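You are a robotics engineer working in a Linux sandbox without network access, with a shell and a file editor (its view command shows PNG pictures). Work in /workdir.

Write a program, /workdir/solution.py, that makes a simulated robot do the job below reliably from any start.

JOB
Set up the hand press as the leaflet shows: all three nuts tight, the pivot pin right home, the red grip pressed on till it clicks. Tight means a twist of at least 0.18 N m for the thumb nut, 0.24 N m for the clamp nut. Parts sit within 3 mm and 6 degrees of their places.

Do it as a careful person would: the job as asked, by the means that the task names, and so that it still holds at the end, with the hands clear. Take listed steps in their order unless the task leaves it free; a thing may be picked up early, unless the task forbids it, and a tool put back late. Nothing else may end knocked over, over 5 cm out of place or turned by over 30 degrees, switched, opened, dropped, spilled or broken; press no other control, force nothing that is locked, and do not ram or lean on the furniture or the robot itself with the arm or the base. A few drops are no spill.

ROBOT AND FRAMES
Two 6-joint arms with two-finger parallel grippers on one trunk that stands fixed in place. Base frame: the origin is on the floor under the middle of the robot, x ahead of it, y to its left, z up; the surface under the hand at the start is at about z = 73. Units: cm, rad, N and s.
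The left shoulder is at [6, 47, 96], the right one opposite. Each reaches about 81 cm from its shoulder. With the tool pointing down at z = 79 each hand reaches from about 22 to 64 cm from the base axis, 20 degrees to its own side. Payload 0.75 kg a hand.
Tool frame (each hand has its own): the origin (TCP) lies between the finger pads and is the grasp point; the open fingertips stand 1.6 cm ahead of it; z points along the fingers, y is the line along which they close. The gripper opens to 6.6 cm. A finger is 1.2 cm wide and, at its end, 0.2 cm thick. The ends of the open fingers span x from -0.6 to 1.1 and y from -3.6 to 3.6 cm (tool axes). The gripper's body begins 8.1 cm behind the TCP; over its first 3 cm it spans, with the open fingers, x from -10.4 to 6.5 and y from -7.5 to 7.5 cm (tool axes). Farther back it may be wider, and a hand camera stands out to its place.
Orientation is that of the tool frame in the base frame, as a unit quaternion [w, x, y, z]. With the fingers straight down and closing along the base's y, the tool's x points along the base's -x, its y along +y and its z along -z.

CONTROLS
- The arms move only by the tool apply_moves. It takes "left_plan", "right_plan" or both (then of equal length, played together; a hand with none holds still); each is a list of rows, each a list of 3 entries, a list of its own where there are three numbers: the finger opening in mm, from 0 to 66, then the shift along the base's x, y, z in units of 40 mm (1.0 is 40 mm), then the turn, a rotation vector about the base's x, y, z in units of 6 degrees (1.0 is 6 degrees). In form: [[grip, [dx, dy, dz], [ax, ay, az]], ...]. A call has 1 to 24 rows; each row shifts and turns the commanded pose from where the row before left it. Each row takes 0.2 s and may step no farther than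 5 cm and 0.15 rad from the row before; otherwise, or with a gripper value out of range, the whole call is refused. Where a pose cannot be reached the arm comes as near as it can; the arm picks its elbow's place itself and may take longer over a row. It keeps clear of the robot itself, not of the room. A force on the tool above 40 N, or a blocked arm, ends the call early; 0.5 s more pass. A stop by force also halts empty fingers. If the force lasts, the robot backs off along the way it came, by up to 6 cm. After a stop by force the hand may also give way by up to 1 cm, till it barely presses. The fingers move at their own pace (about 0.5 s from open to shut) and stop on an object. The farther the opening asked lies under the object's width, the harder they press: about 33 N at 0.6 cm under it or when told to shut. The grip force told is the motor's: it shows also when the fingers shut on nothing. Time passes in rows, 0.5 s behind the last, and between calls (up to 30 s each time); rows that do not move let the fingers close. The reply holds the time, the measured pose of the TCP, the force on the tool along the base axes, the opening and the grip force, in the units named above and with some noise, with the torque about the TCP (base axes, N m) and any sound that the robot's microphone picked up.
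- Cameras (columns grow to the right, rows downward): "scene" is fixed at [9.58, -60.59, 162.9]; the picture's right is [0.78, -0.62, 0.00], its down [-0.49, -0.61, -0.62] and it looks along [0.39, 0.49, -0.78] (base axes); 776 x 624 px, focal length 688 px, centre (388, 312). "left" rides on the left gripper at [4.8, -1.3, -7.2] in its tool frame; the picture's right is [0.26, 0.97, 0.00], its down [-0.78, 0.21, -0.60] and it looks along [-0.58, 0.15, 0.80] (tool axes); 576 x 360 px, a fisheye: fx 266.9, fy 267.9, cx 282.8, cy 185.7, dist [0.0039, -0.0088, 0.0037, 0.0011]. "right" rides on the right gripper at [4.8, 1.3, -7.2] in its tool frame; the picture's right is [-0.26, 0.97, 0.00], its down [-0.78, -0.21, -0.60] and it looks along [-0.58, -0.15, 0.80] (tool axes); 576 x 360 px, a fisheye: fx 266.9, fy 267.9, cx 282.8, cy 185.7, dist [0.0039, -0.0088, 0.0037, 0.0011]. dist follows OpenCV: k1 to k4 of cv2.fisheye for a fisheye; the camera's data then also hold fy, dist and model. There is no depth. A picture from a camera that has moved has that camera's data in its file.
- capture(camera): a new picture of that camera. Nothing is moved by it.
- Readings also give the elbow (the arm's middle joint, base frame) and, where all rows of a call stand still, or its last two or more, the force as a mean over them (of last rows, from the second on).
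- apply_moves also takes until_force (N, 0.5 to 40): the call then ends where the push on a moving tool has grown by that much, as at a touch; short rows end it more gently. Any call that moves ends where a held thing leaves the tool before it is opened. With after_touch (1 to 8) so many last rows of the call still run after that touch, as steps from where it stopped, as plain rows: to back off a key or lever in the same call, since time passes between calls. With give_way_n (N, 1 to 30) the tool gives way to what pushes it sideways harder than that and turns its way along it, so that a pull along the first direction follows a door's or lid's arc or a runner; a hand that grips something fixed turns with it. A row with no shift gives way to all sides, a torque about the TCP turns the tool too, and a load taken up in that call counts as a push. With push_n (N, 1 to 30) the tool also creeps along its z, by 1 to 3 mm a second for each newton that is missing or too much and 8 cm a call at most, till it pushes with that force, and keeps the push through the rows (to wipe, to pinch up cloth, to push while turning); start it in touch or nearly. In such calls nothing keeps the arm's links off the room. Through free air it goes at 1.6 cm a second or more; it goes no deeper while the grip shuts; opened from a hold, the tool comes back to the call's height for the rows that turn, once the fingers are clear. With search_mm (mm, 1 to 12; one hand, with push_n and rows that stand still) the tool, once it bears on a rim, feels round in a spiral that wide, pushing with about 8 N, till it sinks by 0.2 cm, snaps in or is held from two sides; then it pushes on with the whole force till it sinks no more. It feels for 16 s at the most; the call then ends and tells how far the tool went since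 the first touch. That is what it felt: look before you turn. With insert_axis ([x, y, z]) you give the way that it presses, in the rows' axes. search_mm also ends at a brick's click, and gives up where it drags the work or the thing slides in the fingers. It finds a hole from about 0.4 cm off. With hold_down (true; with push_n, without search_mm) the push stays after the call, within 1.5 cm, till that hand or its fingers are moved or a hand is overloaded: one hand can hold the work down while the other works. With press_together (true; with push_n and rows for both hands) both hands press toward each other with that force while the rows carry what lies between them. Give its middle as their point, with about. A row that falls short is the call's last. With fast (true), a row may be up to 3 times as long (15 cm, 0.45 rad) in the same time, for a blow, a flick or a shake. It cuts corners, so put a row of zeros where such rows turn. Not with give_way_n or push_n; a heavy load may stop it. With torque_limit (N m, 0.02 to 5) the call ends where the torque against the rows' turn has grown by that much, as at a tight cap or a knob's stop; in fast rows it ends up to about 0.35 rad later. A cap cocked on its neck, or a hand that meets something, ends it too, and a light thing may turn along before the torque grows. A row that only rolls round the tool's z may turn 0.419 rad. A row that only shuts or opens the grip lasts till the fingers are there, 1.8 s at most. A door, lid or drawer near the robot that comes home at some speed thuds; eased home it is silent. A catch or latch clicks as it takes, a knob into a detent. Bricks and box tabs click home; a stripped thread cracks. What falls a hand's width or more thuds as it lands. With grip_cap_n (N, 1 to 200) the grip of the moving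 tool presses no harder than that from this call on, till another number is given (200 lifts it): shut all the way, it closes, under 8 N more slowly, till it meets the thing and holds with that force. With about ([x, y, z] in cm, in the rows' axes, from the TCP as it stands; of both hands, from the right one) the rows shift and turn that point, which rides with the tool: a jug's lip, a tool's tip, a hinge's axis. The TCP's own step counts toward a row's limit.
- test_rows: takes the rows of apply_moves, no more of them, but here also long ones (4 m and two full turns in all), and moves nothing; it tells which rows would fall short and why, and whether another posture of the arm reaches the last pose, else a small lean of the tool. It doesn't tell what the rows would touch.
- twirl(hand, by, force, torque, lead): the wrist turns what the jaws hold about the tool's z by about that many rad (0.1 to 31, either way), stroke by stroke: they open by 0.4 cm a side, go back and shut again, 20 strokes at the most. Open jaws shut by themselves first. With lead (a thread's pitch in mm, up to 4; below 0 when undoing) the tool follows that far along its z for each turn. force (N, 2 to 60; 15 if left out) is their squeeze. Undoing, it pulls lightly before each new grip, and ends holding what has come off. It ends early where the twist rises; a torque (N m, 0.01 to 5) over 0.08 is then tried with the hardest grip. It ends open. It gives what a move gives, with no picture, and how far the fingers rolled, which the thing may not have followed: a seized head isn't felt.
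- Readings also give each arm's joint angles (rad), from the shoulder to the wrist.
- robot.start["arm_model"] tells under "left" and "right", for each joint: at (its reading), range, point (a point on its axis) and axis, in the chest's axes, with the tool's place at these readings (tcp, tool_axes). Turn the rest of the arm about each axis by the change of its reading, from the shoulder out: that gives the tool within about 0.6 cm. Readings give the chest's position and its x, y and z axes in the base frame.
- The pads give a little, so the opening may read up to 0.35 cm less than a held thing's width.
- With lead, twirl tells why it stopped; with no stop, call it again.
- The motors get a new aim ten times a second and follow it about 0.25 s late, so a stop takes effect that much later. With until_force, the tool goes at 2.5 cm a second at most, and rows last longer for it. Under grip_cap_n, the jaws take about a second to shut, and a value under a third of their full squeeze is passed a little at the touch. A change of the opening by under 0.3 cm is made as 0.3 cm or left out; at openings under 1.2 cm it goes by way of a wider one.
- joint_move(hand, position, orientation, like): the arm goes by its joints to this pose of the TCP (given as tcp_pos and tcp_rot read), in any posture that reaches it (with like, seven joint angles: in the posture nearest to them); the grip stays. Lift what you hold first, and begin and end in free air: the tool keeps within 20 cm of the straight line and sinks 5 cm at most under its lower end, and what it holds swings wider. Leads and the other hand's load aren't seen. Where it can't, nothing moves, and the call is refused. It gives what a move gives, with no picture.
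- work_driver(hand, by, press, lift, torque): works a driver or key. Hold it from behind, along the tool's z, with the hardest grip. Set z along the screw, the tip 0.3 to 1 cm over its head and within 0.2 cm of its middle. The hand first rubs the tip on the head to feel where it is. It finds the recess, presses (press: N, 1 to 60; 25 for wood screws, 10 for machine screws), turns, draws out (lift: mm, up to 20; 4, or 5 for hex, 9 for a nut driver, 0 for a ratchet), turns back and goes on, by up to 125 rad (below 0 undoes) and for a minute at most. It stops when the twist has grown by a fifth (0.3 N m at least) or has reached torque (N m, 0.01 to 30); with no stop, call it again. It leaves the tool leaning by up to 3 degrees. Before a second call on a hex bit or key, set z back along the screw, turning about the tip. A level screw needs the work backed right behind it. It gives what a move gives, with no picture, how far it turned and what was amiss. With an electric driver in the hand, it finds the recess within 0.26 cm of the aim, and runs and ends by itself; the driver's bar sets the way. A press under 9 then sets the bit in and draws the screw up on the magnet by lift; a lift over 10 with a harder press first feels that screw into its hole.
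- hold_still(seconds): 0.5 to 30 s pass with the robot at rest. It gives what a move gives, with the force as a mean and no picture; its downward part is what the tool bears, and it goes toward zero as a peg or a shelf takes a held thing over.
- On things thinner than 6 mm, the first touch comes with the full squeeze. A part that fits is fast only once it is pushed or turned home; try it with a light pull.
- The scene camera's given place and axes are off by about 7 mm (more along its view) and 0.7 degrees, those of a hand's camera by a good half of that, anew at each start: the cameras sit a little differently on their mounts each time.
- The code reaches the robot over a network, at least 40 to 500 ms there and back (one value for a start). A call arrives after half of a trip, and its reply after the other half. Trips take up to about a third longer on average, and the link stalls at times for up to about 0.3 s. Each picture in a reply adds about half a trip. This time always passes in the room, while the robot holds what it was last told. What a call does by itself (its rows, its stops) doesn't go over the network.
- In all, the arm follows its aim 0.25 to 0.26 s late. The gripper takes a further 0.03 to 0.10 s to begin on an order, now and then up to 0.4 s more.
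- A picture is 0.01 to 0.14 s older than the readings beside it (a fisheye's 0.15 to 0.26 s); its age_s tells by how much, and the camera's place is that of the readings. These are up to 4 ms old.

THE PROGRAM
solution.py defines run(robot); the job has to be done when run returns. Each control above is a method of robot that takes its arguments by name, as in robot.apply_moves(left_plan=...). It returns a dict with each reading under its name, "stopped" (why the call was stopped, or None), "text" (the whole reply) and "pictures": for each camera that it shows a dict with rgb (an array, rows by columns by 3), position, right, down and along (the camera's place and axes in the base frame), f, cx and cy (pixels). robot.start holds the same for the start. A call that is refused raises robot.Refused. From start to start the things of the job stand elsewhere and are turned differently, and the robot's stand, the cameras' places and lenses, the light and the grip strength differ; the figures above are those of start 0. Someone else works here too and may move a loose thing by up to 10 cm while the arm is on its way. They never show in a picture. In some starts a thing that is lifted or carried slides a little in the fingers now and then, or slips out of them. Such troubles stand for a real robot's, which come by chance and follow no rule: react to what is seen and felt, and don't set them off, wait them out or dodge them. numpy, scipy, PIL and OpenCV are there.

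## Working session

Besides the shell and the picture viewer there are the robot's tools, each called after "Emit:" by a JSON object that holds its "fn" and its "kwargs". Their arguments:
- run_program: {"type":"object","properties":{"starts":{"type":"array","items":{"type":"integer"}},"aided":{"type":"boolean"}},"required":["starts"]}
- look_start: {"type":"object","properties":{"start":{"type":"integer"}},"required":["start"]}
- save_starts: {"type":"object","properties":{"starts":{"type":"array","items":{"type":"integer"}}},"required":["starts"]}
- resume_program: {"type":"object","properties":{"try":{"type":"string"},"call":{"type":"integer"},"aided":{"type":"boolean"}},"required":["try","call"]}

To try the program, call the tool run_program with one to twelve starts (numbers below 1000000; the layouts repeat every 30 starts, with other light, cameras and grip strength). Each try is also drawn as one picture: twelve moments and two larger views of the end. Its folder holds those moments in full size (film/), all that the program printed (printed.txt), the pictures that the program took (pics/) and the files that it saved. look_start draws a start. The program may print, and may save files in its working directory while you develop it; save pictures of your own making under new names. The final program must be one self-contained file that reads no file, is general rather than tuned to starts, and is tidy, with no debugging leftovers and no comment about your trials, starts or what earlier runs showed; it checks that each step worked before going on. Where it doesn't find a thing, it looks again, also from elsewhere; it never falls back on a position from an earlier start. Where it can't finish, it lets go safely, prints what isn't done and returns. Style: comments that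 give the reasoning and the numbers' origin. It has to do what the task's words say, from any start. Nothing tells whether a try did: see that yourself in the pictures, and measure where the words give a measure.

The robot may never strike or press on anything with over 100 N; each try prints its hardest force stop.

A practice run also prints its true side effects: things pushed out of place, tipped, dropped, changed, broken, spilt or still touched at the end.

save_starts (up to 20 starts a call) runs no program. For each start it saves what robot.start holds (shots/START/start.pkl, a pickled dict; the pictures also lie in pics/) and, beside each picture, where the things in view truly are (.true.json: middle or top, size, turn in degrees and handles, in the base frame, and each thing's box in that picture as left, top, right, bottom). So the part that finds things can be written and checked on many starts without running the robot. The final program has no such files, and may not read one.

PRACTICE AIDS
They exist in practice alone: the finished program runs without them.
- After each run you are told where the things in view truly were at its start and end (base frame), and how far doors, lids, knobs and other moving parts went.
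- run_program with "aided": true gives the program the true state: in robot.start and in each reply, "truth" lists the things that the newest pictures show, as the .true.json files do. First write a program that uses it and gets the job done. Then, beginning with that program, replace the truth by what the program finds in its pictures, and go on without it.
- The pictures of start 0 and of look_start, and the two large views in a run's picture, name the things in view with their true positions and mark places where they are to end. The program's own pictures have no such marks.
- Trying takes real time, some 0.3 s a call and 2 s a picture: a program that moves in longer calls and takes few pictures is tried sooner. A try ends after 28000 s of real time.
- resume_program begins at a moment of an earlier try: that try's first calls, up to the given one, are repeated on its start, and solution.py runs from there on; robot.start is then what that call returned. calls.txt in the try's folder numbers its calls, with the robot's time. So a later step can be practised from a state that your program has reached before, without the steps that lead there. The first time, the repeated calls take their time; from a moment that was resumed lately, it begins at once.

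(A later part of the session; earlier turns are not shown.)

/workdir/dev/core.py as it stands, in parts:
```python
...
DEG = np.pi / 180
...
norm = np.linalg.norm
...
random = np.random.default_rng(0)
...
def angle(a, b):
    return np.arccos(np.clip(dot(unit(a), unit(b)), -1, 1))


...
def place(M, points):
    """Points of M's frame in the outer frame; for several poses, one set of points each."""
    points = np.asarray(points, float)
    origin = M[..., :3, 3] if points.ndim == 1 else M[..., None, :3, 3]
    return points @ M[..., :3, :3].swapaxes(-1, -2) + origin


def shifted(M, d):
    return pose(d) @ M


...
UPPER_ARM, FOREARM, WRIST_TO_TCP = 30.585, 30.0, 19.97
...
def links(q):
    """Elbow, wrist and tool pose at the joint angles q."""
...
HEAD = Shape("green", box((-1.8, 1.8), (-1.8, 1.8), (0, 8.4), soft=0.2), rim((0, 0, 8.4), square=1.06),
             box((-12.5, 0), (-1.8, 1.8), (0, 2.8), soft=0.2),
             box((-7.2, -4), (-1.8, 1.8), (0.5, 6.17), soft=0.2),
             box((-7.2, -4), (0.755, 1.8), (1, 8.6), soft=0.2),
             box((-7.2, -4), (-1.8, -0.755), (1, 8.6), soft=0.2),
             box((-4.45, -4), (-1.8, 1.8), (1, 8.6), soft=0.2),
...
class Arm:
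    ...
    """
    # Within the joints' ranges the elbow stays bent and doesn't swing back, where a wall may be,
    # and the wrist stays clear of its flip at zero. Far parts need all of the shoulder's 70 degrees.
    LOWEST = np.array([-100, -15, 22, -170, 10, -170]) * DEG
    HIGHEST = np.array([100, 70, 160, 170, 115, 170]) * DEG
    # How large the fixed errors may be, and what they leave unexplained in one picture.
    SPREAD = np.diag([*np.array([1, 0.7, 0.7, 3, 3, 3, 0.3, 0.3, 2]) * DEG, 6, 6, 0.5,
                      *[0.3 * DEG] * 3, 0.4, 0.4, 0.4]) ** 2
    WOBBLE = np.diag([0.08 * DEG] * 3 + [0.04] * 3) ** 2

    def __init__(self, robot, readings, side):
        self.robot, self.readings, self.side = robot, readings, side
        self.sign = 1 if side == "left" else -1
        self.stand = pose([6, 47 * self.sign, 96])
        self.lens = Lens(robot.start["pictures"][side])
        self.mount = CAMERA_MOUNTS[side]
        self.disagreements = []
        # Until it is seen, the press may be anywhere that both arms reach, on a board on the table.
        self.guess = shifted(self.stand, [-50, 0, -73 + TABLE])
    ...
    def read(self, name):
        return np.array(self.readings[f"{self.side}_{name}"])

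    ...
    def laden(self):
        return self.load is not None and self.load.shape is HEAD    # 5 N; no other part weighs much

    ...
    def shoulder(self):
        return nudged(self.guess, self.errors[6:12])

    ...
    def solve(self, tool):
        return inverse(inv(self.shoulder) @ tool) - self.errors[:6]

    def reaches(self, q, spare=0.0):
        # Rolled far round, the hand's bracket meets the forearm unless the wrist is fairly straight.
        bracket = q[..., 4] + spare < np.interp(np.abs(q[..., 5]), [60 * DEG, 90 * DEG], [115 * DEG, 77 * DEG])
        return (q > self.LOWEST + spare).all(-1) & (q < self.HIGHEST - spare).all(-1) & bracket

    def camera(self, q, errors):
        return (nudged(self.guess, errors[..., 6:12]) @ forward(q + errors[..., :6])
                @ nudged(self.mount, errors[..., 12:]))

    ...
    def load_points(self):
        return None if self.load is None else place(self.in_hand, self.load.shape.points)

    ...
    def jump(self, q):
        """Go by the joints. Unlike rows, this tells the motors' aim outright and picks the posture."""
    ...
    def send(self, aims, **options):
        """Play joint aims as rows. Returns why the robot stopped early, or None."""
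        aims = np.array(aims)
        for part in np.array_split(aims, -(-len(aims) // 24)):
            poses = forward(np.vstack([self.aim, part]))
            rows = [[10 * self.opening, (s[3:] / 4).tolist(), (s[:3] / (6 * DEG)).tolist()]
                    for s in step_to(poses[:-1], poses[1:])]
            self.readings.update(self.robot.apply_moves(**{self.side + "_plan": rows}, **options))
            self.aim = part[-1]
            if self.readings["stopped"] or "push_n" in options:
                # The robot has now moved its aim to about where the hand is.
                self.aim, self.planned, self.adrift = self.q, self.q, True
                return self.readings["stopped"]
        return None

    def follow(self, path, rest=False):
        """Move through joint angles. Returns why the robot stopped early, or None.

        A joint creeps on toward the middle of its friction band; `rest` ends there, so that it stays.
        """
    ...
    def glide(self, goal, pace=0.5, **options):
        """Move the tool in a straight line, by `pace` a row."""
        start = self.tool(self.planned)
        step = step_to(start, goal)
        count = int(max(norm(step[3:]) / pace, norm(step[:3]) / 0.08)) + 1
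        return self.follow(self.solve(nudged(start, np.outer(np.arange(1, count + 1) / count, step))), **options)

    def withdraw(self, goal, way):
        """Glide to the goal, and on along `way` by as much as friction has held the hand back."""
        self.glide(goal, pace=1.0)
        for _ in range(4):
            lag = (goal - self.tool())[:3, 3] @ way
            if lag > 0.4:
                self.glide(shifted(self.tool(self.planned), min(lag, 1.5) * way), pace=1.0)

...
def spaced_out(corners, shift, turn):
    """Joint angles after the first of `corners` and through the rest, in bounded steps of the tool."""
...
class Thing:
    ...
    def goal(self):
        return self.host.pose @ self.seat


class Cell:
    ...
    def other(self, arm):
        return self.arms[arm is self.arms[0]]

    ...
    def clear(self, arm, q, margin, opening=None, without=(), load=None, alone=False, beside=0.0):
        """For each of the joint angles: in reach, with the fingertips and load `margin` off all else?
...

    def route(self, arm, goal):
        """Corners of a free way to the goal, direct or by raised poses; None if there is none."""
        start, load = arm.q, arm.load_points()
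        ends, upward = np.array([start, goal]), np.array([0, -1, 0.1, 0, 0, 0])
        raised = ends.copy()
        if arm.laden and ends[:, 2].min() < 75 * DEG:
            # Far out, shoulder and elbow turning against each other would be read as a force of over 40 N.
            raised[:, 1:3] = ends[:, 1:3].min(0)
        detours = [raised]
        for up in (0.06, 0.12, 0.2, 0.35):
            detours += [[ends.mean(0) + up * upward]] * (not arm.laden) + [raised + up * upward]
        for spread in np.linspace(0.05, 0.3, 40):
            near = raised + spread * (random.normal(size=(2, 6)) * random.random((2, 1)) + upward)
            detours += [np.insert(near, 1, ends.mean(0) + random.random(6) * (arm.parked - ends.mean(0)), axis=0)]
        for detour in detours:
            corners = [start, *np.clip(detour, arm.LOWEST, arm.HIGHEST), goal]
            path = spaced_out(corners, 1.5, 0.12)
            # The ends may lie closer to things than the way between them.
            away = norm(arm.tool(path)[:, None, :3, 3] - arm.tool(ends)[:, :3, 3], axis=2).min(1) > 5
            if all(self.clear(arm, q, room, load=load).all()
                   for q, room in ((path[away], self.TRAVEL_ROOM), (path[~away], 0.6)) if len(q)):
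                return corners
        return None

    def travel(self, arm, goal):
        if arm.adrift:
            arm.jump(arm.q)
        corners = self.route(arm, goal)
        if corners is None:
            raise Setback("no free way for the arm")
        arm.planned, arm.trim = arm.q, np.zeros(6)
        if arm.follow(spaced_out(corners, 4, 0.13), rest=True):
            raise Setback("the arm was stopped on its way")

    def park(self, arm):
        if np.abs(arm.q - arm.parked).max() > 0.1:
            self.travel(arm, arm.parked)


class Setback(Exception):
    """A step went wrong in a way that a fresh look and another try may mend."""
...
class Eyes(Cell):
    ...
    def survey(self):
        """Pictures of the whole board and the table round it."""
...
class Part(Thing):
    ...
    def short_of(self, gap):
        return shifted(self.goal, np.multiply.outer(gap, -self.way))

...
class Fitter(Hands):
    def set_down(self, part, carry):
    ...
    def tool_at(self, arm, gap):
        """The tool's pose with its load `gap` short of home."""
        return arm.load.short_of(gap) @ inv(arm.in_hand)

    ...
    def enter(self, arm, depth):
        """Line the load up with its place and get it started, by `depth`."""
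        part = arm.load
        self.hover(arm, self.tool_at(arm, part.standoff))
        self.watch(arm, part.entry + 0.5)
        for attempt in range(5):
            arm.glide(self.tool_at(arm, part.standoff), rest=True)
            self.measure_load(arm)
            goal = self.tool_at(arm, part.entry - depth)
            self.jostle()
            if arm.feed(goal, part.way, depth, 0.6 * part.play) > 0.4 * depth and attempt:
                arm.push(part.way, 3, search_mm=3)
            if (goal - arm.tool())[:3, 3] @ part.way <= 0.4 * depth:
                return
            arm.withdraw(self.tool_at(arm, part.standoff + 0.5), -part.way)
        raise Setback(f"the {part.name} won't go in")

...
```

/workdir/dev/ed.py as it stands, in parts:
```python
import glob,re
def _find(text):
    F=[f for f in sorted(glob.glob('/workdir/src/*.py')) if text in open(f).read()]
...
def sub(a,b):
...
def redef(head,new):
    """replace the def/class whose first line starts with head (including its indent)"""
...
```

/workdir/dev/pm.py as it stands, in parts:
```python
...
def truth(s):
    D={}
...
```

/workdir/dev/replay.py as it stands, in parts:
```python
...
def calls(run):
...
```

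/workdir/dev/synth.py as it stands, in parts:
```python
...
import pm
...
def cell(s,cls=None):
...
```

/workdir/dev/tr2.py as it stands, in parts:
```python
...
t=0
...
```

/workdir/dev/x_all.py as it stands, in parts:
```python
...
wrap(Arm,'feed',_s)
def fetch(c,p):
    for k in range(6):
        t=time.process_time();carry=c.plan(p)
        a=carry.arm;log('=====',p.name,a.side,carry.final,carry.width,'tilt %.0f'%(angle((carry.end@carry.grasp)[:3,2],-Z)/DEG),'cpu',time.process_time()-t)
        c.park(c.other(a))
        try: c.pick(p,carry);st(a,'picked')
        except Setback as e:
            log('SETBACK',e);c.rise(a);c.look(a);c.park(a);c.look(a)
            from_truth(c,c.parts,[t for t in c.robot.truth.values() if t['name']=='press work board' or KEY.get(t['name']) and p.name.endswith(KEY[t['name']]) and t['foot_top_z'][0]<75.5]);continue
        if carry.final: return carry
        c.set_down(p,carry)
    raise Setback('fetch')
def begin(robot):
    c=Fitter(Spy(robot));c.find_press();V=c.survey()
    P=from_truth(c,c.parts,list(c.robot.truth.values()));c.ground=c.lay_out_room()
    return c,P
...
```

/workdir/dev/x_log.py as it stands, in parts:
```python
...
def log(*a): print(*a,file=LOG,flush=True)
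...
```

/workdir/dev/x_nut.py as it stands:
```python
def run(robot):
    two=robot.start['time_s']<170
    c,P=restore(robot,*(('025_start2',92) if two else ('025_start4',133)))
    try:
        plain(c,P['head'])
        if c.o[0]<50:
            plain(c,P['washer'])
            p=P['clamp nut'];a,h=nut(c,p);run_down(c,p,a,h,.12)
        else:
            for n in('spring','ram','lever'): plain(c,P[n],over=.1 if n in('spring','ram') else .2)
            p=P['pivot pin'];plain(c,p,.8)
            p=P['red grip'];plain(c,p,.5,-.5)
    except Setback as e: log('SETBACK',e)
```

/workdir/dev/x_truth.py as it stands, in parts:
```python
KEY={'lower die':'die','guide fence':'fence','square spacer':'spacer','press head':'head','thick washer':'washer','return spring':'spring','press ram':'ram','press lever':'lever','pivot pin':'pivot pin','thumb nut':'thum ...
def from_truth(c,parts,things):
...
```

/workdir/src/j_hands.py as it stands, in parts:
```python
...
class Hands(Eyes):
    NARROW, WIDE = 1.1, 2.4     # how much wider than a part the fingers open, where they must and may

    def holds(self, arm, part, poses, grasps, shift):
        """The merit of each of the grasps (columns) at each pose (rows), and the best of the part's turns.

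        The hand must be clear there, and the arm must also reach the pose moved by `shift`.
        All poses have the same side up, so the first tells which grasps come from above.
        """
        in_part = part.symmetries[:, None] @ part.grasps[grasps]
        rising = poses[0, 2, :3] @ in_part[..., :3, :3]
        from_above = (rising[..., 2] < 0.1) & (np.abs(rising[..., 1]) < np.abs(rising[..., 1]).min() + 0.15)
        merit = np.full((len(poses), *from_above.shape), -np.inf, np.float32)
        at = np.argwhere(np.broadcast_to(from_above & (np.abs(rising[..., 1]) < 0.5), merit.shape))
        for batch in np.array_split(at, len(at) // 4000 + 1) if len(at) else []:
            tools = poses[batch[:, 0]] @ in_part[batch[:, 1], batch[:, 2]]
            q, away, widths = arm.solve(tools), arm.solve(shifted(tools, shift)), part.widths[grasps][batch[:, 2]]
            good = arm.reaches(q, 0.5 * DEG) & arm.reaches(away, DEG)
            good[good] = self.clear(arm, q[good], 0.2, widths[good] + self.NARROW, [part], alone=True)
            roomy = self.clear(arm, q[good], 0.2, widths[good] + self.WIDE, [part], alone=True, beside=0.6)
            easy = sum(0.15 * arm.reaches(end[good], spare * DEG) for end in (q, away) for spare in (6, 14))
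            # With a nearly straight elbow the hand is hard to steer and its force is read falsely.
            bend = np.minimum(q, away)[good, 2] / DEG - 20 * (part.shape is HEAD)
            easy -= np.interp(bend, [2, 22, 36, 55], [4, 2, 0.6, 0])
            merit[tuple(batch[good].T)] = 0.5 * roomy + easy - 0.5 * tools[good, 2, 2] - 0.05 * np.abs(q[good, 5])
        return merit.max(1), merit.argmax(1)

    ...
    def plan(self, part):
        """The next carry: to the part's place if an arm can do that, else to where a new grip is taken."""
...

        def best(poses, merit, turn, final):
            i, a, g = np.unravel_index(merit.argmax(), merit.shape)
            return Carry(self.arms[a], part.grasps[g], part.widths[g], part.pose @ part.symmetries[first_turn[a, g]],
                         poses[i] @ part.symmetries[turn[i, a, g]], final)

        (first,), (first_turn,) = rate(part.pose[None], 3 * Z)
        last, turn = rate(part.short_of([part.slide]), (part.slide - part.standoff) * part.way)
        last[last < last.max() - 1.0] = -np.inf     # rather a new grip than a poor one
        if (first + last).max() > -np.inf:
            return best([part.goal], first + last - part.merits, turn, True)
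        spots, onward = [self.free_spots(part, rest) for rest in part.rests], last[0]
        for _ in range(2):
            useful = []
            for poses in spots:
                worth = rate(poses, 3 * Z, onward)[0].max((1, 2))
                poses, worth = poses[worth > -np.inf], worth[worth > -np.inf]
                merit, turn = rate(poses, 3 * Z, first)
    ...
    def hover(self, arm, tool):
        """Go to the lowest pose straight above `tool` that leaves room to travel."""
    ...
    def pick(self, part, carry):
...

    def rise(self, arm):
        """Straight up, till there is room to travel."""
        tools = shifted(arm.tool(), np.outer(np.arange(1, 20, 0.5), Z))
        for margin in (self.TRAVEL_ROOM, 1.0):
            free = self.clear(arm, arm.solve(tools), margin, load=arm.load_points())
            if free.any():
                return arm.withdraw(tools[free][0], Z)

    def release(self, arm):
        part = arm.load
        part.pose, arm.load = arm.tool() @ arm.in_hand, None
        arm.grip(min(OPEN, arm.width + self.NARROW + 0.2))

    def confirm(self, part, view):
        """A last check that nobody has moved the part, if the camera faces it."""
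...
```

Emit:
{"fn": "resume_program", "kwargs": {"try": "025_start2", "call": 92, "aided": true}}

```text
start 2: the program ran to its end; ended at 210 s after 47 calls; force stops 1, the hardest at 40 N; side effects: press head is still touched; press head does not stay where it was left; picture: runs/029_start2/film.png
truly, at the start (base frame, cm): lower die middle [42.0, -48.9, 74.2], turned 176.0 degrees; guide fence middle [31.4, -4.1, 74.5], turned 97.0 degrees; square spacer middle [49.3, 10.8, 76.6], turned -13.0 degrees; press head middle [50.4, 25.5, 78.2], turned -157.0 degrees; thick washer middle [29.5, 8.5, 74.9], turned -90.0 degrees; return spring middle [52.6, -17.5, 75.0], turned 82.0 degrees; press ram middle [56.7, -24.3, 78.5], turned -79.0 degrees; press lever middle [48.3, -31.8, 77.6], turned -85.0 degrees; pivot pin middle [29.5, -36.1, 75.5], turned -44.0 degrees; thumb nut middle [44.0, 4.1, 74.5], turned 33.0 degrees; thumb nut middle [42.7, -19.7, 74.5], turned -106.0 degrees; clamp nut middle [34.0, 16.8, 74.9], turned -31.0 degrees; lever grip middle [36.4, -27.0, 77.1], turned -139.0 degrees; press base middle [45.5, -7.5, 82.5], turned -90.0 degrees; press work board middle [40.5, -7.5, 75.4], turned -90.0 degrees
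truly, at the end (base frame, cm): lower die middle [42.0, -48.9, 74.2], turned 176.0 degrees; guide fence middle [31.4, -4.1, 74.5], turned 97.0 degrees; square spacer middle [51.0, -7.5, 78.6], turned 0.0 degrees; press head middle [75.8, 36.9, 96.0], turned -100.0 degrees; thick washer middle [29.5, 8.5, 74.9], turned -90.0 degrees; return spring middle [52.6, -17.5, 75.0], turned 82.0 degrees; press ram middle [56.7, -24.3, 78.5], turned -79.0 degrees; press lever middle [48.3, -31.8, 77.6], turned -85.0 degrees; pivot pin middle [29.5, -36.1, 75.5], turned -36.0 degrees; thumb nut middle [44.0, 4.1, 74.5], turned 33.0 degrees; thumb nut middle [42.7, -19.7, 74.5], turned -106.0 degrees; clamp nut middle [34.0, 16.8, 74.9], turned -31.0 degrees; lever grip middle [36.4, -27.0, 77.1], turned -139.0 degrees; press base middle [45.5, -7.5, 82.5], turned -90.0 degrees; press work board middle [40.5, -7.5, 75.4], turned -90.0 degrees; leaflet middle [73.6, -35.8, 86.3], turned -82.0 degrees
```

```bash
cd /workdir && ./lg runs/029_start2/log.txt
```

```text
108 feed 14 calls [-0.1 0.1 0.1 -0.5 0.1 -0.2] J3 76 F [1.8 -1.1 4.2]
left True [20. 95.] r [43, 59] down -0.8 -0.6 None
 0.0/-4.2 0.0/-6.0 -0.5/-6.2 -1.3/-5.9 -2.0/-5.1 -2.6/-5.9 lead -3.8 None
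left True [30. 79.] r [48, 65] down -1.2 -0.7 None
 0.0/-4.8 -0.0/-6.1 -0.3/-6.1 -1.0/-6.8 -2.1/-5.7 -2.6/-6.4 lead -4.2 None
left True [38. 70.] r [52, 69] down -1.1 -0.6 None
 TEXT 139 | @1: the force on the tool passed its limit at 40 N (the readings are from after the stop)
 -0.1/-5.0 -0.1/-5.5 -0.1/-7.0 -0.1/-8.5 -0.2/-9.7 -0.2/-10.7 -0.3/-0.5 lead 0.0 @1: the force on the tool passed its limit at 40 N (the readings are from after the stop)
```

```bash
cd /workdir
./py - <<'E'
from synth import *
def mom(a,q,com):
    e,w,M=links(q);return (8.2*norm(e[:,:2],axis=1)+7.85*norm(w[:,:2],axis=1)+4.3*norm(M[:,:2,3],axis=1)+3.7*norm((com-a.shoulder[:3,3])[:2]))/100
for s in range(30):
    c,P=cell(s);p=P['head']
    if p.pose is None: print(s,'unseen');continue
    out=[]
    for M in(p.pose,p.short_of(8.3)):
        R=[]
        for a in c.arms:
            q=a.solve(M@p.grasps);ok=a.reaches(q)&c.clear(a,q,.2,p.widths+1.1,[p],alone=True)&((M@p.grasps)[:,2,2]<.1)
            if M is not p.pose:
                q2=a.solve(p.goal@p.grasps);ok&=c.clear(a,q2,.2,p.widths+1.1,[p],alone=True)
            R.append(np.where(ok,mom(a,q,place(M,[-4,0,3])),99))
        out.append(np.array(R))
    both=np.where(out[1]<99,out[0],99)
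    print(s,c.o[:2],(place(p.pose,p.shape.centre)+c.o)[:2].round(),'pick',out[0].min(1).round(1),'goal',out[1].min(1).round(1),'direct %.1f'%both.min())
E
```

```text
0 [50.5 -7.5] [54. 16.] pick [ 9.2 99. ] goal [12.2 10.2] direct 99.0
1 [50.5  2.5] [66. 17.] pick [11.6 99. ] goal [10.9 11.5] direct 11.8
2 [45.5 -7.5] [50. 26.] pick [ 8.8 99. ] goal [11.4  9.4] direct 8.8
3 [55.5 -2.5] [60. 28.] pick [10.1 99. ] goal [12.3 11.7] direct 10.1
4 [50.5  2.5] [54. 16.] pick [ 9.8 99. ] goal [10.9 11.5] direct 9.8
5 [50.5  2.5] [57. 33.] pick [ 8.8 99. ] goal [10.9 11.5] direct 11.2
6 [55.5 -2.5] [57. 26.] pick [ 9.2 99. ] goal [12.3 11.7] direct 11.3
7 [45.5 -2.5] [53. 17.] pick [10.1 99. ] goal [10.7 10. ] direct 10.1
8 [50.5 -7.5] [51. 27.] pick [ 8.5 99. ] goal [12.2 10.2] direct 99.0
9 [50.5  2.5] [62. 25.] pick [ 9.6 99. ] goal [10.9 11.5] direct 99.0
10 [50.5  2.5] [58. 32.] pick [ 9.1 99. ] goal [10.9 11.5] direct 9.1
11 [50.5  2.5] [58. 28.] pick [ 9.9 99. ] goal [10.9 11.5] direct 9.9
12 [55.5  2.5] [65. 26.] pick [11.1 99. ] goal [11.7 12.3] direct 11.1
13 [50.5  2.5] [55. 24.] pick [ 9.1 99. ] goal [10.9 11.5] direct 9.1
14 [50.5  2.5] [54. 33.] pick [ 8.6 99. ] goal [10.9 11.5] direct 8.6
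15 [45.5  2.5] [46. 25.] pick [ 7.4 99. ] goal [10.  10.7] direct 8.9
16 [55.5 -2.5] [56. 29.] pick [ 8.8 99. ] goal [12.3 11.7] direct 8.8
17 [50.5  2.5] [57. 31.] pick [ 9.5 99. ] goal [10.9 11.5] direct 9.5
18 [50.5  2.5] [50. 27.] pick [ 8.2 99. ] goal [10.9 11.5] direct 8.2
19 [50.5  2.5] [55. 34.] pick [ 7.9 99. ] goal [10.9 11.5] direct 10.7
20 [50.5 -2.5] [58. 25.] pick [ 9.3 99. ] goal [11.5 10.9] direct 10.7
21 [50.5 -2.5] [52. 26.] pick [ 8.3 99. ] goal [11.5 10.9] direct 99.0
22 [55.5 -2.5] [62. 23.] pick [10.4 99. ] goal [12.3 11.7] direct 10.4
23 [45.5 -2.5] [50. 31.] pick [ 7.5 99. ] goal [10.7 10. ] direct 9.1
24 [50.5  2.5] [52. 30.] pick [ 8. 99.] goal [10.9 11.5] direct 9.9
25 [50.5  2.5] [57. 27.] pick [ 8.7 99. ] goal [10.9 11.5] direct 8.7
26 [55.5  2.5] [55. 27.] pick [ 9. 99.] goal [11.7 12.3] direct 9.0
27 [50.5 -7.5] [55. 26.] pick [ 9. 99.] goal [12.2 10.2] direct 99.0
28 [50.5  2.5] [53. 29.] pick [ 8.2 99. ] goal [10.9 11.5] direct 8.2
29 [50.5 -7.5] [54. 23.] pick [ 8.4 99. ] goal [12.2 10.2] direct 8.9
```

```bash
cd /workdir && ./py - <<'E'
from ed import *
sub('''    def camera(self, q, errors):''','''    def strain(self, q, laden):
        """The weight on the shoulder, as a share of what its motor can lift. It can hold and lower more."""
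        elbow, wrist, tool = links(q)
        levers = norm(np.stack([elbow, wrist, tool[..., :3, 3]], -2)[..., :2], axis=-1)
        return levers @ [8.2, 7.85, 4.3 + 3.7 * laden] / self.strength

    def camera(self, q, errors):''')
sub("# 5 N; no other part weighs much","# about 3.7 N; no other part weighs much")
sub('''    WOBBLE = np.diag([0.08 * DEG] * 3 + [0.04] * 3) ** 2
''','''    WOBBLE = np.diag([0.08 * DEG] * 3 + [0.04] * 3) ** 2
    strength = 1050     # N cm; the shoulder lifts 1065 and stalls at 1155
''')
sub('''            self.aim = part[-1]
            if self.readings["stopped"] or "push_n" in options:
                # The robot has now moved its aim to about where the hand is.
                self.aim, self.planned, self.adrift = self.q, self.q, True
                return self.readings["stopped"]
        return None
''','''            self.aim = part[-1]
            if self.readings["stopped"] or "push_n" in options:
                # The robot has now moved its aim to about where the hand is.
                self.aim, self.planned, self.adrift = self.q, self.q, True
                break
        if self.load and (self.width < 0.25 or "left the tool" in str(self.readings["stopped"])):
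            lost, self.load = self.load, None
            lost.pose = None
            raise Setback(f"the {lost.name} slipped out")
        return self.readings["stopped"]
''')
redef('    def route(self','''
    def passable(self, arm, corners):
        path = spaced_out(corners, 1.5, 0.12)
        lifting = np.diff(path[:, 1], prepend=corners[0][1]) < -1e-4
        if (arm.strain(path[lifting], arm.laden) > 1).any():
            return False
        # The ends may lie closer to things than the way between them.
        ends = arm.tool(np.array([corners[0], corners[-1]]))
        away = norm(arm.tool(path)[:, None, :3, 3] - ends[:, :3, 3], axis=2).min(1) > 5
        return all(self.clear(arm, q, room, load=arm.load_points()).all()
                   for q, room in ((path[away], self.TRAVEL_ROOM), (path[~away], 0.6)) if len(q))

    def fold(self, arm):
        """Corners of a way on which elbow and wrist ease an overstrained shoulder."""
        if arm.strain(arm.q, arm.laden) > 1:
            bends = random.normal(size=(3000, 6)) * [0.15, 0, 0.4, 0.8, 0.8, 0.4]
            q = arm.q + bends[np.argsort(norm(bends, axis=1))]
            q = q[arm.strain(q, arm.laden) < 0.99]
            for eased in q[self.clear(arm, q, self.TRAVEL_ROOM, load=arm.load_points())][:40]:
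                if self.passable(arm, [arm.q, eased]):
                    return [arm.q, eased]
        return [arm.q]

    def route(self, arm, goal):
        """Corners of a free way to the goal, direct or by raised poses; None if there is none."""
        opening, upward = self.fold(arm), np.array([0, -1, 0.1, 0, 0, 0])
        ends = np.array([opening[-1], goal])
        if arm.laden:   # lift first, and generously: the shoulder lags, and farther out it may stall
            ends[:, 1] = ends[:, 1].min() - 0.06
        detours = [ends]
        for up in (0.06, 0.12, 0.2, 0.35):
            detours += [[ends.mean(0) + up * upward]] * (not arm.laden) + [ends + up * upward]
        for spread in np.linspace(0.05, 0.3, 40):
            near = ends + spread * (random.normal(size=(2, 6)) * random.random((2, 1)) + upward)
            detours += [np.insert(near, 1, ends.mean(0) + random.random(6) * (arm.parked - ends.mean(0)), axis=0)]
        ways = ([*opening, *np.clip(detour, arm.LOWEST, arm.HIGHEST), goal] for detour in detours)
        return next((corners for corners in ways if self.passable(arm, corners)), None)
''')
redef('    def travel(self','''
    def travel(self, arm, goal):
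        for _ in range(4):
            if arm.adrift:
                arm.jump(arm.q)
            corners = self.route(arm, goal)
            if corners is None:
                raise Setback("no free way for the arm")
            arm.planned, arm.trim = arm.q, np.zeros(6)
            if not arm.follow(spaced_out(corners, 2.5 if arm.load else 4, 0.13), rest=True):
                return
            if arm.strain(arm.q, arm.laden) < 0.92:
                break
            arm.strength *= 0.97
        raise Setback("the arm was stopped on its way")
''')
redef('    def rise(self','''
    def rise(self, arm):
        """Up till there is room to travel: straight, or by the elbow where the shoulder is too weak."""
        heights = np.arange(1, 20, 0.5)
        tools = shifted(arm.tool(), np.outer(heights, Z))
        weak = arm.laden and arm.strain(arm.q, True) > 1
        if weak:
            swung = arm.tool(arm.q - np.outer(heights / FOREARM, np.eye(6)[2]))
            tools = shifted(arm.tool(), place(swung - arm.tool(), -WRIST_TO_TCP * Z))
        for margin in (self.TRAVEL_ROOM, 1.0):
            free = self.clear(arm, arm.solve(tools), margin, load=arm.load_points())
            if free.any():
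                return arm.glide(tools[free][0]) if weak else arm.withdraw(tools[free][0], Z)
''')
sub('''            bend = np.minimum(q, away)[good, 2] / DEG - 20 * (part.shape is HEAD)
            easy -= np.interp(bend, [2, 22, 36, 55], [4, 2, 0.6, 0])
''','''            easy -= np.interp(np.minimum(q, away)[good, 2] / DEG, [22, 36, 55], [2, 0.6, 0])
            strain = arm.strain(q[good], part.shape is HEAD)
            easy -= 4 * np.maximum(strain - 0.93, 0) + 3 * (strain > 1) * (shift is self.LIFT)
''')
sub("    NARROW, WIDE = 1.1, 2.4 ","    LIFT = 3 * Z\n    NARROW, WIDE = 1.1, 2.4 ")
import re
f='/workdir/src/j_hands.py';s=open(f).read();s=s.replace(', 3 * Z',', self.LIFT');open(f,'w').write(s)
sub('''        last[last < last.max() - 1.0] = -np.inf     # rather a new grip than a poor one
''','''        last[last < last.max() - 1.0] = first[first < first.max() - 2.5] = -np.inf  # rather a new grip than a poor one
''')
E
python3 - <<'E'
s=open('dev/x_all.py').read()
i=s.index('def fetch');j=s.index('def begin')
s=s[:i]+'''def refind(c,p):
    p.pose=None
    for a in c.arms:
        if np.abs(a.q-a.parked).max()>.1: c.rise(a);c.park(a)
    c.survey()
    from_truth(c,c.parts,[t for t in c.robot.truth.values() if t['name']=='press work board' or KEY.get(t['name']) and p.name.endswith(KEY[t['name']]) and t['foot_top_z'][0]<75.5])
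def fetch(c,p):
    for k in range(6):
        t=time.process_time();carry=c.plan(p)
        a=carry.arm;log('=====',p.name,a.side,carry.final,carry.width,'tilt %.0f'%(angle((carry.end@carry.grasp)[:3,2],-Z)/DEG),'cpu',time.process_time()-t)
        c.park(c.other(a))
        try:
            c.pick(p,carry)
            if carry.final: c.hover(a,c.tool_at(a,p.standoff));log(c.robot.n,'hover strain',a.strain(a.q,a.laden));return carry
            c.set_down(p,carry)
        except Setback as e:
            log('SETBACK',e)
            if a.load: raise
            refind(c,p)
    raise Setback('fetch')
'''+s[j:]
open('dev/x_all.py','w').write(s)
E
./py - <<'E'
from ed import *
sub('''        self.hover(arm, self.tool_at(arm, part.standoff))
        self.watch''','''        self.watch''')
E
./build.sh dev/x_log.py dev/x_truth.py dev/x_all.py dev/x_nut.py && python3 -c "import solution"
```

```text
(no output)
```

Emit:
{"fn": "resume_program", "kwargs": {"try": "025_start2", "call": 92, "aided": true}}

```text
start 2: the program ran to its end; ended at 753 s after 366 calls; force stops 0; side effects: none; picture: runs/030_start2/film.png
truly, at the start (base frame, cm): lower die middle [42.0, -48.9, 74.2], turned 176.0 degrees; guide fence middle [31.4, -4.1, 74.5], turned 97.0 degrees; square spacer middle [49.3, 10.8, 76.6], turned -13.0 degrees; press head middle [50.4, 25.5, 78.2], turned -157.0 degrees; thick washer middle [29.5, 8.5, 74.9], turned -90.0 degrees; return spring middle [52.6, -17.5, 75.0], turned 82.0 degrees; press ram middle [56.7, -24.3, 78.5], turned -79.0 degrees; press lever middle [48.3, -31.8, 77.6], turned -85.0 degrees; pivot pin middle [29.5, -36.1, 75.5], turned -44.0 degrees; thumb nut middle [44.0, 4.1, 74.5], turned 33.0 degrees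; thumb nut middle [42.7, -19.7, 74.5], turned -106.0 degrees; clamp nut middle [34.0, 16.8, 74.9], turned -31.0 degrees; lever grip middle [36.4, -27.0, 77.1], turned -139.0 degrees; press base middle [45.5, -7.5, 82.5], turned -90.0 degrees; press work board middle [40.5, -7.5, 75.4], turned -90.0 degrees
truly, at the end (base frame, cm): lower die middle [42.0, -48.9, 74.2], turned 176.0 degrees; guide fence middle [31.4, -4.1, 74.5], turned 97.0 degrees; square spacer middle [51.2, -7.8, 78.6], turned 0.0 degrees; press head middle [45.8, -7.7, 85.6], turned -91.0 degrees; thick washer middle [51.2, -7.7, 90.0], turned -102.0 degrees; return spring middle [52.6, -17.5, 75.0], turned 82.0 degrees; press ram middle [56.7, -24.3, 78.5], turned -79.0 degrees; press lever middle [48.4, -31.8, 77.6], turned -85.0 degrees; pivot pin middle [29.5, -36.2, 75.5], turned -36.0 degrees; thumb nut middle [44.0, 4.1, 74.5], turned 33.0 degrees; thumb nut middle [42.7, -19.7, 74.5], turned -106.0 degrees; clamp nut middle [51.2, -7.7, 91.3], turned 89.0 degrees; lever grip middle [36.4, -27.0, 77.1], turned -139.0 degrees; press base middle [45.7, -7.7, 82.5], turned -91.0 degrees; press work board middle [40.5, -7.5, 75.4], turned -90.0 degrees; leaflet middle [73.6, -35.8, 86.3], turned -82.0 degrees
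```

Emit:
{"fn": "resume_program", "kwargs": {"try": "025_start4", "call": 133, "aided": true}}

```text
start 4: the program ran to its end; ended at 522 s after 231 calls; force stops 0; side effects: press pin is still touched; picture: runs/031_start4/film.png
truly, at the start (base frame, cm): lower die middle [29.1, -30.6, 75.1], turned -149.0 degrees; guide fence middle [31.5, -2.2, 74.5], turned 153.0 degrees; square spacer middle [54.1, 33.1, 76.6], turned 132.0 degrees; press head middle [54.4, 15.8, 78.2], turned -104.0 degrees; thick washer middle [34.5, 18.5, 74.9], turned -90.0 degrees; return spring middle [59.2, -30.1, 75.0], turned 68.0 degrees; press ram middle [50.8, -18.0, 78.5], turned 167.0 degrees; press lever middle [53.3, -21.8, 77.6], turned -85.0 degrees; pivot pin middle [34.5, -26.1, 75.5], turned -44.0 degrees; thumb nut middle [38.5, 13.5, 74.5], turned -73.0 degrees; thumb nut middle [40.4, -9.3, 74.5], turned 56.0 degrees; clamp nut middle [36.0, 36.5, 74.9], turned -154.0 degrees; lever grip middle [45.1, -22.3, 77.1], turned 67.0 degrees; press work board middle [45.5, 2.5, 75.4], turned -90.0 degrees; press base middle [50.5, 2.5, 82.5], turned -90.0 degrees
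truly, at the end (base frame, cm): lower die middle [45.6, 2.5, 76.0], turned -80.0 degrees; guide fence middle [31.5, -2.2, 74.5], turned 153.0 degrees; square spacer middle [56.1, 2.4, 78.6], turned 179.0 degrees; press head middle [50.7, 2.5, 85.6], turned -90.0 degrees; thick washer middle [34.5, 18.5, 74.9], turned -90.0 degrees; return spring middle [38.1, -2.5, 75.0], turned 34.0 degrees; press ram middle [45.6, 2.4, 81.9], turned -171.0 degrees; press lever middle [45.3, 2.4, 90.5], turned -89.0 degrees; pivot pin middle [50.2, -1.4, 88.6], turned -89.0 degrees; thumb nut middle [38.5, 13.5, 74.5], turned -73.0 degrees; thumb nut middle [40.4, -9.3, 74.5], turned 56.0 degrees; clamp nut middle [36.0, 36.5, 74.9], turned -154.0 degrees; lever grip middle [45.1, -22.3, 77.1], turned 67.0 degrees; press base middle [50.6, 2.5, 82.5], turned -90.0 degrees; press work board middle [45.5, 2.5, 75.4], turned -90.0 degrees; leaflet middle [77.3, -21.8, 86.3], turned -90.0 degrees
```

```bash
cd /workdir && ./lg runs/030_start2/log.txt; ./lg runs/031_start4/log.txt
```

```text
===== head left False 3.6 tilt 6 cpu 7.88
108 feed 13 calls [-0.1 0.1 -0. 0.5 0.3 0.2] J3 87 F [2.9 -1.2 4.1]
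118 feed 7 calls [-0.4 -0.2 -0.2 0.8 -1.1 3.3] J3 120 F [-0.7 -0.4 15.2]
===== head left True 3.2 tilt 48 cpu 0.06
136 feed 14 calls [0.2 0.1 0. -1.8 0.6 -0.9] J3 104 F [-0.4 1. 4.2]
140 hover strain 1.09
144 measured [(0.85), (0.85)] 0.70 [-0.16 -0.37 0.21 -1.25 0.06 -0.43] host [0.02 -0.07 0.05]
159 feed 15 calls [-0.3 -0.1 0.4 -0.2 -0.1 -0.9] J3 61 F [3.9 -3.4 0.]
175 feed 15 calls [-0.8 -0.5 0.3 -0. -1.9 1.8] J3 66 F [1.4 -0.4 4.4]
TRUE head [-0.01 -0.14 -0.] [7.4 16.1] -89.0 1 base [0. 0. 8.6] -90.0 0
CHECKPOINT 178
===== washer right True 3.0 tilt 18 cpu 0.23
194 hover strain 0.83
198 measured [(0.82), (0.86)] 0.86 [0.24 0.15 0.03 -0.66 0.41 0.1] host [-0.04 -0.14 0.31]
205 feed 7 calls [-0. 0.3 -0.2 0.5 0.5 0.1] J3 56 F [2.5 2.9 4.]
208 feed 2 calls [-0. 0.3 -0.2 0.4 0.7 -0.5] J3 57 F [3.6 2.7 5.6]
TRUE washer [0.03 -0.02 -0.] [15.9 16.3] -101.0 1 base [0. 0. 8.6] -90.0 0
CHECKPOINT 211
===== clamp nut left True 3.4 tilt 48 cpu 0.27
228 feed 13 calls [-0.4 -0.4 -0.5 -1.6 0.5 -0.1] J3 109 F [1. 0.9 4.5]
232 hover strain 0.89
first stroke 10
237 measured [(0.84), (0.77)] 0.65 [-0.16 -0.31 0.17 0.24 0.12 0.08] host [-0.03 -0.25 0.12]
241 feed 4 calls [0.1 0.1 -0.3 0.6 0.1 0.5] J3 46 F [8.3 -15.2 7.9]
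243 measured [(0.90), (0.81)] 0.69 [-0.07 -0.5 0.08 -0.03 0.08 -0.02] host [-0.23 0.09 -0.39]
seen [-0.14 -0.45 -0.01 -0. 0.76 7.37]
245 on t6 -0.02 Tz 0.15 Fz 4.3 w 3.38 off [0.4 0.1 -5.5] [-90.0, -90.0, 65.0] [5.5 0. 18.]
246 first t6 -0.08 Tz 0.16 Fz -1.3 w 3.38 off [-0.3 0.6 1.6] [-90.0, -90.0, 12.0] [5.5 0. 18.]
CHECKPOINT 249
strokes 10 tilt 48.0 [-0.29 0. 1.73] [[-57.3 52.95 44.92 34.39 43.16 -53.03]
 [-43.54 53.32 44.13 -36.28 43.98 47.95]]
260 turn0 t6 -0.02 Tz 0.13 Fz -1.1 w 3.24 off [-0.2 0. -0.2] [-90.0, -90.0, -42.0] [5.5 0. 18.]
265 turn1 t6 -0.07 Tz 0.23 Fz -3.7 w 3.38 off [-0.2 0.6 -0.] [-90.0, -90.0, -97.0] [5.5 -0.1 18.]
271 turn2 t6 0.03 Tz 0.17 Fz -2.0 w 3.24 off [-0.3 1.1 -2.2] [-90.0, -90.0, -150.0] [5.5 -0.1 18.]
279 turn3 t6 -0.06 Tz 0.19 Fz -4.4 w 3.38 off [-0.3 1. -4.7] [-90.0, -90.0, 155.0] [5.5 -0.1 18.]
287 turn4 t6 -0.07 Tz 0.16 Fz -2.5 w 3.24 off [0. 0.1 -1.] [-90.0, -90.0, 101.0] [5.5 -0.1 17.9]
295 turn5 t6 0.02 Tz 0.18 Fz -3.4 w 3.38 off [-0.1 -0.3 -1.1] [-90.0, -90.0, 47.0] [5.5 -0.1 17.9]
302 turn6 t6 0.02 Tz 0.18 Fz -2.5 w 3.24 off [-0.2 -0.2 0.2] [-90.0, -90.0, -7.0] [5.5 -0.1 17.9]
308 turn7 t6 -0.00 Tz 0.18 Fz -1.5 w 3.38 off [-0.1 0.8 -1.2] [-90.0, -90.0, -61.0] [5.6 -0.1 17.9]
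313 turn8 t6 0.02 Tz 0.16 Fz -2.5 w 3.24 off [0. 0.1 -1.7] [-90.0, -90.0, -115.0] [5.6 -0.1 17.9]
320 turn9 t6 0.13 Tz 0.17 Fz -4.7 w 3.38 off [-0.2 1.6 -6.3] [-90.0, -90.0, -169.0] [5.6 -0.1 17.8]
326 turn10 t6 0.02 Tz 0.17 Fz -0.8 w 3.24 off [0.4 0.4 0.3] [-90.0, -90.0, 137.0] [5.6 -0.1 17.8]
332 turn11 t6 -0.01 Tz 0.2 Fz -2.2 w 3.38 off [0.2 0.7 -0.6] [-90.0, -90.0, 83.0] [5.6 -0.1 17.8]
338 turn12 t6 0.01 Tz 0.15 Fz -2.4 w 3.24 off [0.2 1.3 -0.2] [-90.0, -90.0, 30.0] [5.6 -0.1 17.8]
343 turn13 t6 -0.01 Tz 0.17 Fz -0.7 w 3.38 off [0.3 1.3 -2.1] [-90.0, -90.0, -24.0] [5.6 -0.1 17.8]
348 turn14 t6 0.02 Tz 0.17 Fz -3.2 w 3.24 off [0.4 0.5 -2.3] [-90.0, -90.0, -78.0] [5.6 -0.1 17.8]
354 turn15 t6 -0.01 Tz 0.18 Fz -2.0 w 3.38 off [0.1 1.3 -0.5] [-90.0, -90.0, -131.0] [5.6 -0.1 17.7]
361 turn16 t6 -0.07 Tz 0.19 Fz -0.8 w 3.24 off [0.5 1. -0.8] [-90.0, -90.0, 176.0] [5.6 -0.1 17.7]
368 turn17 t6 -0.04 Tz 0.21 Fz -1.3 w 3.38 off [0.6 0.5 -0.9] [-90.0, -90.0, 122.0] [5.6 -0.2 17.7]
375 turn18 t6 0.03 Tz 0.22 Fz -3.8 w 3.24 off [-0. 1.7 -4.9] [-90.0, -90.0, 69.0] [5.6 -0.1 17.7]
382 turn19 t6 0.02 Tz 0.14 Fz -1.5 w 3.38 off [0.3 0.9 -0.5] [-90.0, -90.0, 15.0] [5.6 -0.1 17.7]
388 turn20 t6 -0.01 Tz 0.19 Fz -2.1 w 3.26 off [0.5 1.6 -2.] [-90.0, -90.0, -39.0] [5.6 -0.1 17.6]
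393 turn21 t6 0.02 Tz 0.2 Fz -1.2 w 3.38 off [0.3 1.6 0.2] [-90.0, -90.0, -92.0] [5.6 -0.1 17.6]
399 turn22 t6 -0.06 Tz 0.16 Fz -1.8 w 3.29 off [0.1 1.4 -0.8] [-90.0, -90.0, -146.0] [5.6 -0.2 17.6]
405 turn23 t6 -0.04 Tz 0.22 Fz -2.4 w 3.36 off [0.2 0.5 -0.] [-90.0, -90.0, 161.0] [5.6 -0.1 17.6]
411 turn24 t6 0.12 Tz 0.13 Fz -1.6 w 3.31 off [0.7 1.1 -2.1] [-91.0, -91.0, 107.0] [5.7 -0.2 17.6]
418 turn25 t6 0.01 Tz 0.16 Fz -4.6 w 3.36 off [0.8 0.7 -3.6] [-91.0, -91.0, 53.0] [5.7 -0.2 17.5]
425 turn26 t6 -0.01 Tz 0.15 Fz -2.9 w 3.29 off [0.8 0.7 -2.9] [-91.0, -91.0, -2.0] [5.7 -0.2 17.5]
431 turn27 t6 0.02 Tz 0.22 Fz -3.2 w 3.36 off [0.4 1.9 -2.7] [-91.0, -91.0, -55.0] [5.7 -0.2 17.5]
437 turn28 t6 0.08 Tz 0.13 Fz -1.5 w 3.29 off [0.7 1.4 -0.7] [-91.0, -91.0, -110.0] [5.7 -0.2 17.5]
443 turn29 t6 0.11 Tz 0.15 Fz -2.1 w 3.36 off [0.9 1.3 -2.7] [-91.0, -91.0, -164.0] [5.7 -0.2 17.5]
450 turn30 t6 0.03 Tz 0.18 Fz -2.2 w 3.29 off [0.7 1.5 -1.6] [-91.0, -91.0, 142.0] [5.7 -0.2 17.5]
455 turn31 t6 0.06 Tz 0.15 Fz -1.9 w 3.36 off [0.8 1.9 -0.8] [-91.0, -91.0, 89.0] [5.7 -0.2 17.4]
base [0. 0. -0.23 0.09 -0.39 0.]
CHECKPOINT 458
===== head left True 3.6 tilt 60 cpu 0.10
149 feed 13 calls [-0.3 0.1 0. 0.5 -0.4 -0.1] J3 105 F [-5.6 5.2 6.4]
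152 hover strain 1.03
156 measured [(0.87), (0.89)] 0.72 [-0.63 0.12 0.4 0.86 -0.07 0.69] host [-0.39 0.54 -0.12]
165 feed 9 calls [0.5 -0.1 -0. -0.6 0.4 0.6] J3 71 F [-4.2 5.3 -1.6]
181 feed 15 calls [0. -0.6 0.2 1.4 -0.8 2.6] J3 74 F [-6.6 6.7 5.1]
TRUE head [0.03 -0.08 -0.1] [7.4 16.1] -90.0 1 base [0.1 -0.1 8.6] -90.0 0
CHECKPOINT 184
===== spring right True 2.12 tilt 18 cpu 0.39
199 feed 11 calls [-0.4 0.6 -0. -0.8 -0.6 0.5] J3 81 F [-7. -2.4 4.1]
203 hover strain 0.90
207 measured [(0.80), (0.83)] 0.68 [2.45 -14.12 1.24 -2.14 -0.38 -0.22] host [0.04 -0.28 -0.23]
208 feed 1 calls [-2.4 7.4 4. -45.2 -52.1 -10.4] J3 39 F [14.2 18.5 -1.3]
209 feed 0 calls [-2.4 7.6 4. -45.7 -52.8 -7.6] J3 39 F [12. 14.5 -2.8]
TRUE spring [-7.46 -4.98 -10.3] [0. 2.2] 34.0 180 base [0.1 -0.1 8.6] -90.0 0
CHECKPOINT 212
===== ram right True 2.38 tilt 30 cpu 0.60
227 hover strain 0.83
231 measured [(0.87), (0.88)] 0.73 [0.19 -0.52 0.24 -1.27 -0.44 1.23] host [-0.39 -0.71 -0.73]
237 feed 6 calls [-0.5 0.1 -0.1 0.4 -0.6 -1.5] J3 56 F [-0.3 0.3 2.]
249 feed 11 calls [-0.5 0.2 0. 1.1 -0.7 -0.8] J3 64 F [2.7 3.5 4.]
TRUE ram [0.07 -0.08 -1.07] [3.4 12.6] -171.0 0 base [0.1 -0.1 8.6] -90.0 0
CHECKPOINT 252
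===== lever right False 1.36 tilt 0 cpu 1.28
266 feed 12 calls [-0.4 0.4 -0.1 0.7 -0.3 -0.6] J3 67 F [-9.5 -5.7 3.4]
277 feed 7 calls [-0.4 0.1 -0. -0.1 -0.6 2.9] J3 112 F [-5.2 -4.4 11.7]
===== lever right True 1.36 tilt 48 cpu 0.02
303 feed 21 calls [-0.4 0. -0.2 -4. -1.1 0.4] J3 145 F [-5.6 -1.7 6.6]
309 hover strain 0.87
314 measured [(0.85), (0.89)] 0.63 [-0.22 0.53 0.89 1.55 0.13 0.61] host [-0.14 -0.51 -0.66]
319 feed 5 calls [-0.6 0.3 0.2 0.7 -0.3 -0.2] J3 55 F [-5.8 -13.4 -1.8]
333 feed 12 calls [0.4 -0.9 -0.4 1.6 2.4 1.5] J3 56 F [-2.8 1.1 8.3]
TRUE lever [-1.71 -0.08 -0.85] [11.9 21.3] -89.0 13 base [0.1 0. 8.6] -90.0 0
CHECKPOINT 336
===== pivot pin right True 1.58 tilt 42 cpu 0.07
352 hover strain 0.81
357 measured [(0.85), (0.86)] 0.87 [-0.16 -0.3 0.01 -0.49 0.28 -0.15] host [0.03 0.04 -0.44]
364 feed 7 calls [-0.5 0.1 0.3 -0.4 -0.3 -0.] J3 66 F [-14.8 -11.9 -0.7]
SETBACK no free way for the arm
```

```bash
cd /workdir && ./sheet 1 runs/031_start4/s207_spring.jpg runs/031_start4/s314_lever.jpg runs/031_start4/s357_pivot_pin.jpg; ./py tr2.py 031_start4 right 202 208 133 | ./lg
```

```text
202 apply 13 3.3 d [-5.7 21.7 10.9] q [41.6 42.1 47.8 -8.6 67.1 19.8] p [54.5 -7.7 96.2] F [-16.5, -15.2, -5.0] 2.08 
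203 apply 13 3.3 d [-9.1 10.5 -1.9] q [54.6 54.3 28.3 -9.8 80.2 23.7] p [45.5 2.8 93.7] F [-12.2, -17.5, -5.7] 2.08 
204 apply 0 4.9 d q [54.6 54.3 28.3 -9.8 80.2 23.7] p [45.5 2.8 93.7] F [-0.1, 0.0, 0.0] 2.08 
205 apply 13 3.2 d [0.1 0.2 -4.5] q [54.6 54.2 39. -10.1 70.4 25.2] p [45.4 2.8 88.2] F [-0.1, -0.4, -2.7] 2.08 
208 apply 8 3.7 d [-3.7 -5.1 -2.5] q [50.5 55.7 38.9 2.6 87.7 13.9] p [41.7 -2.2 85.7] F [14.2, 18.5, -1.3] 2.0 
```

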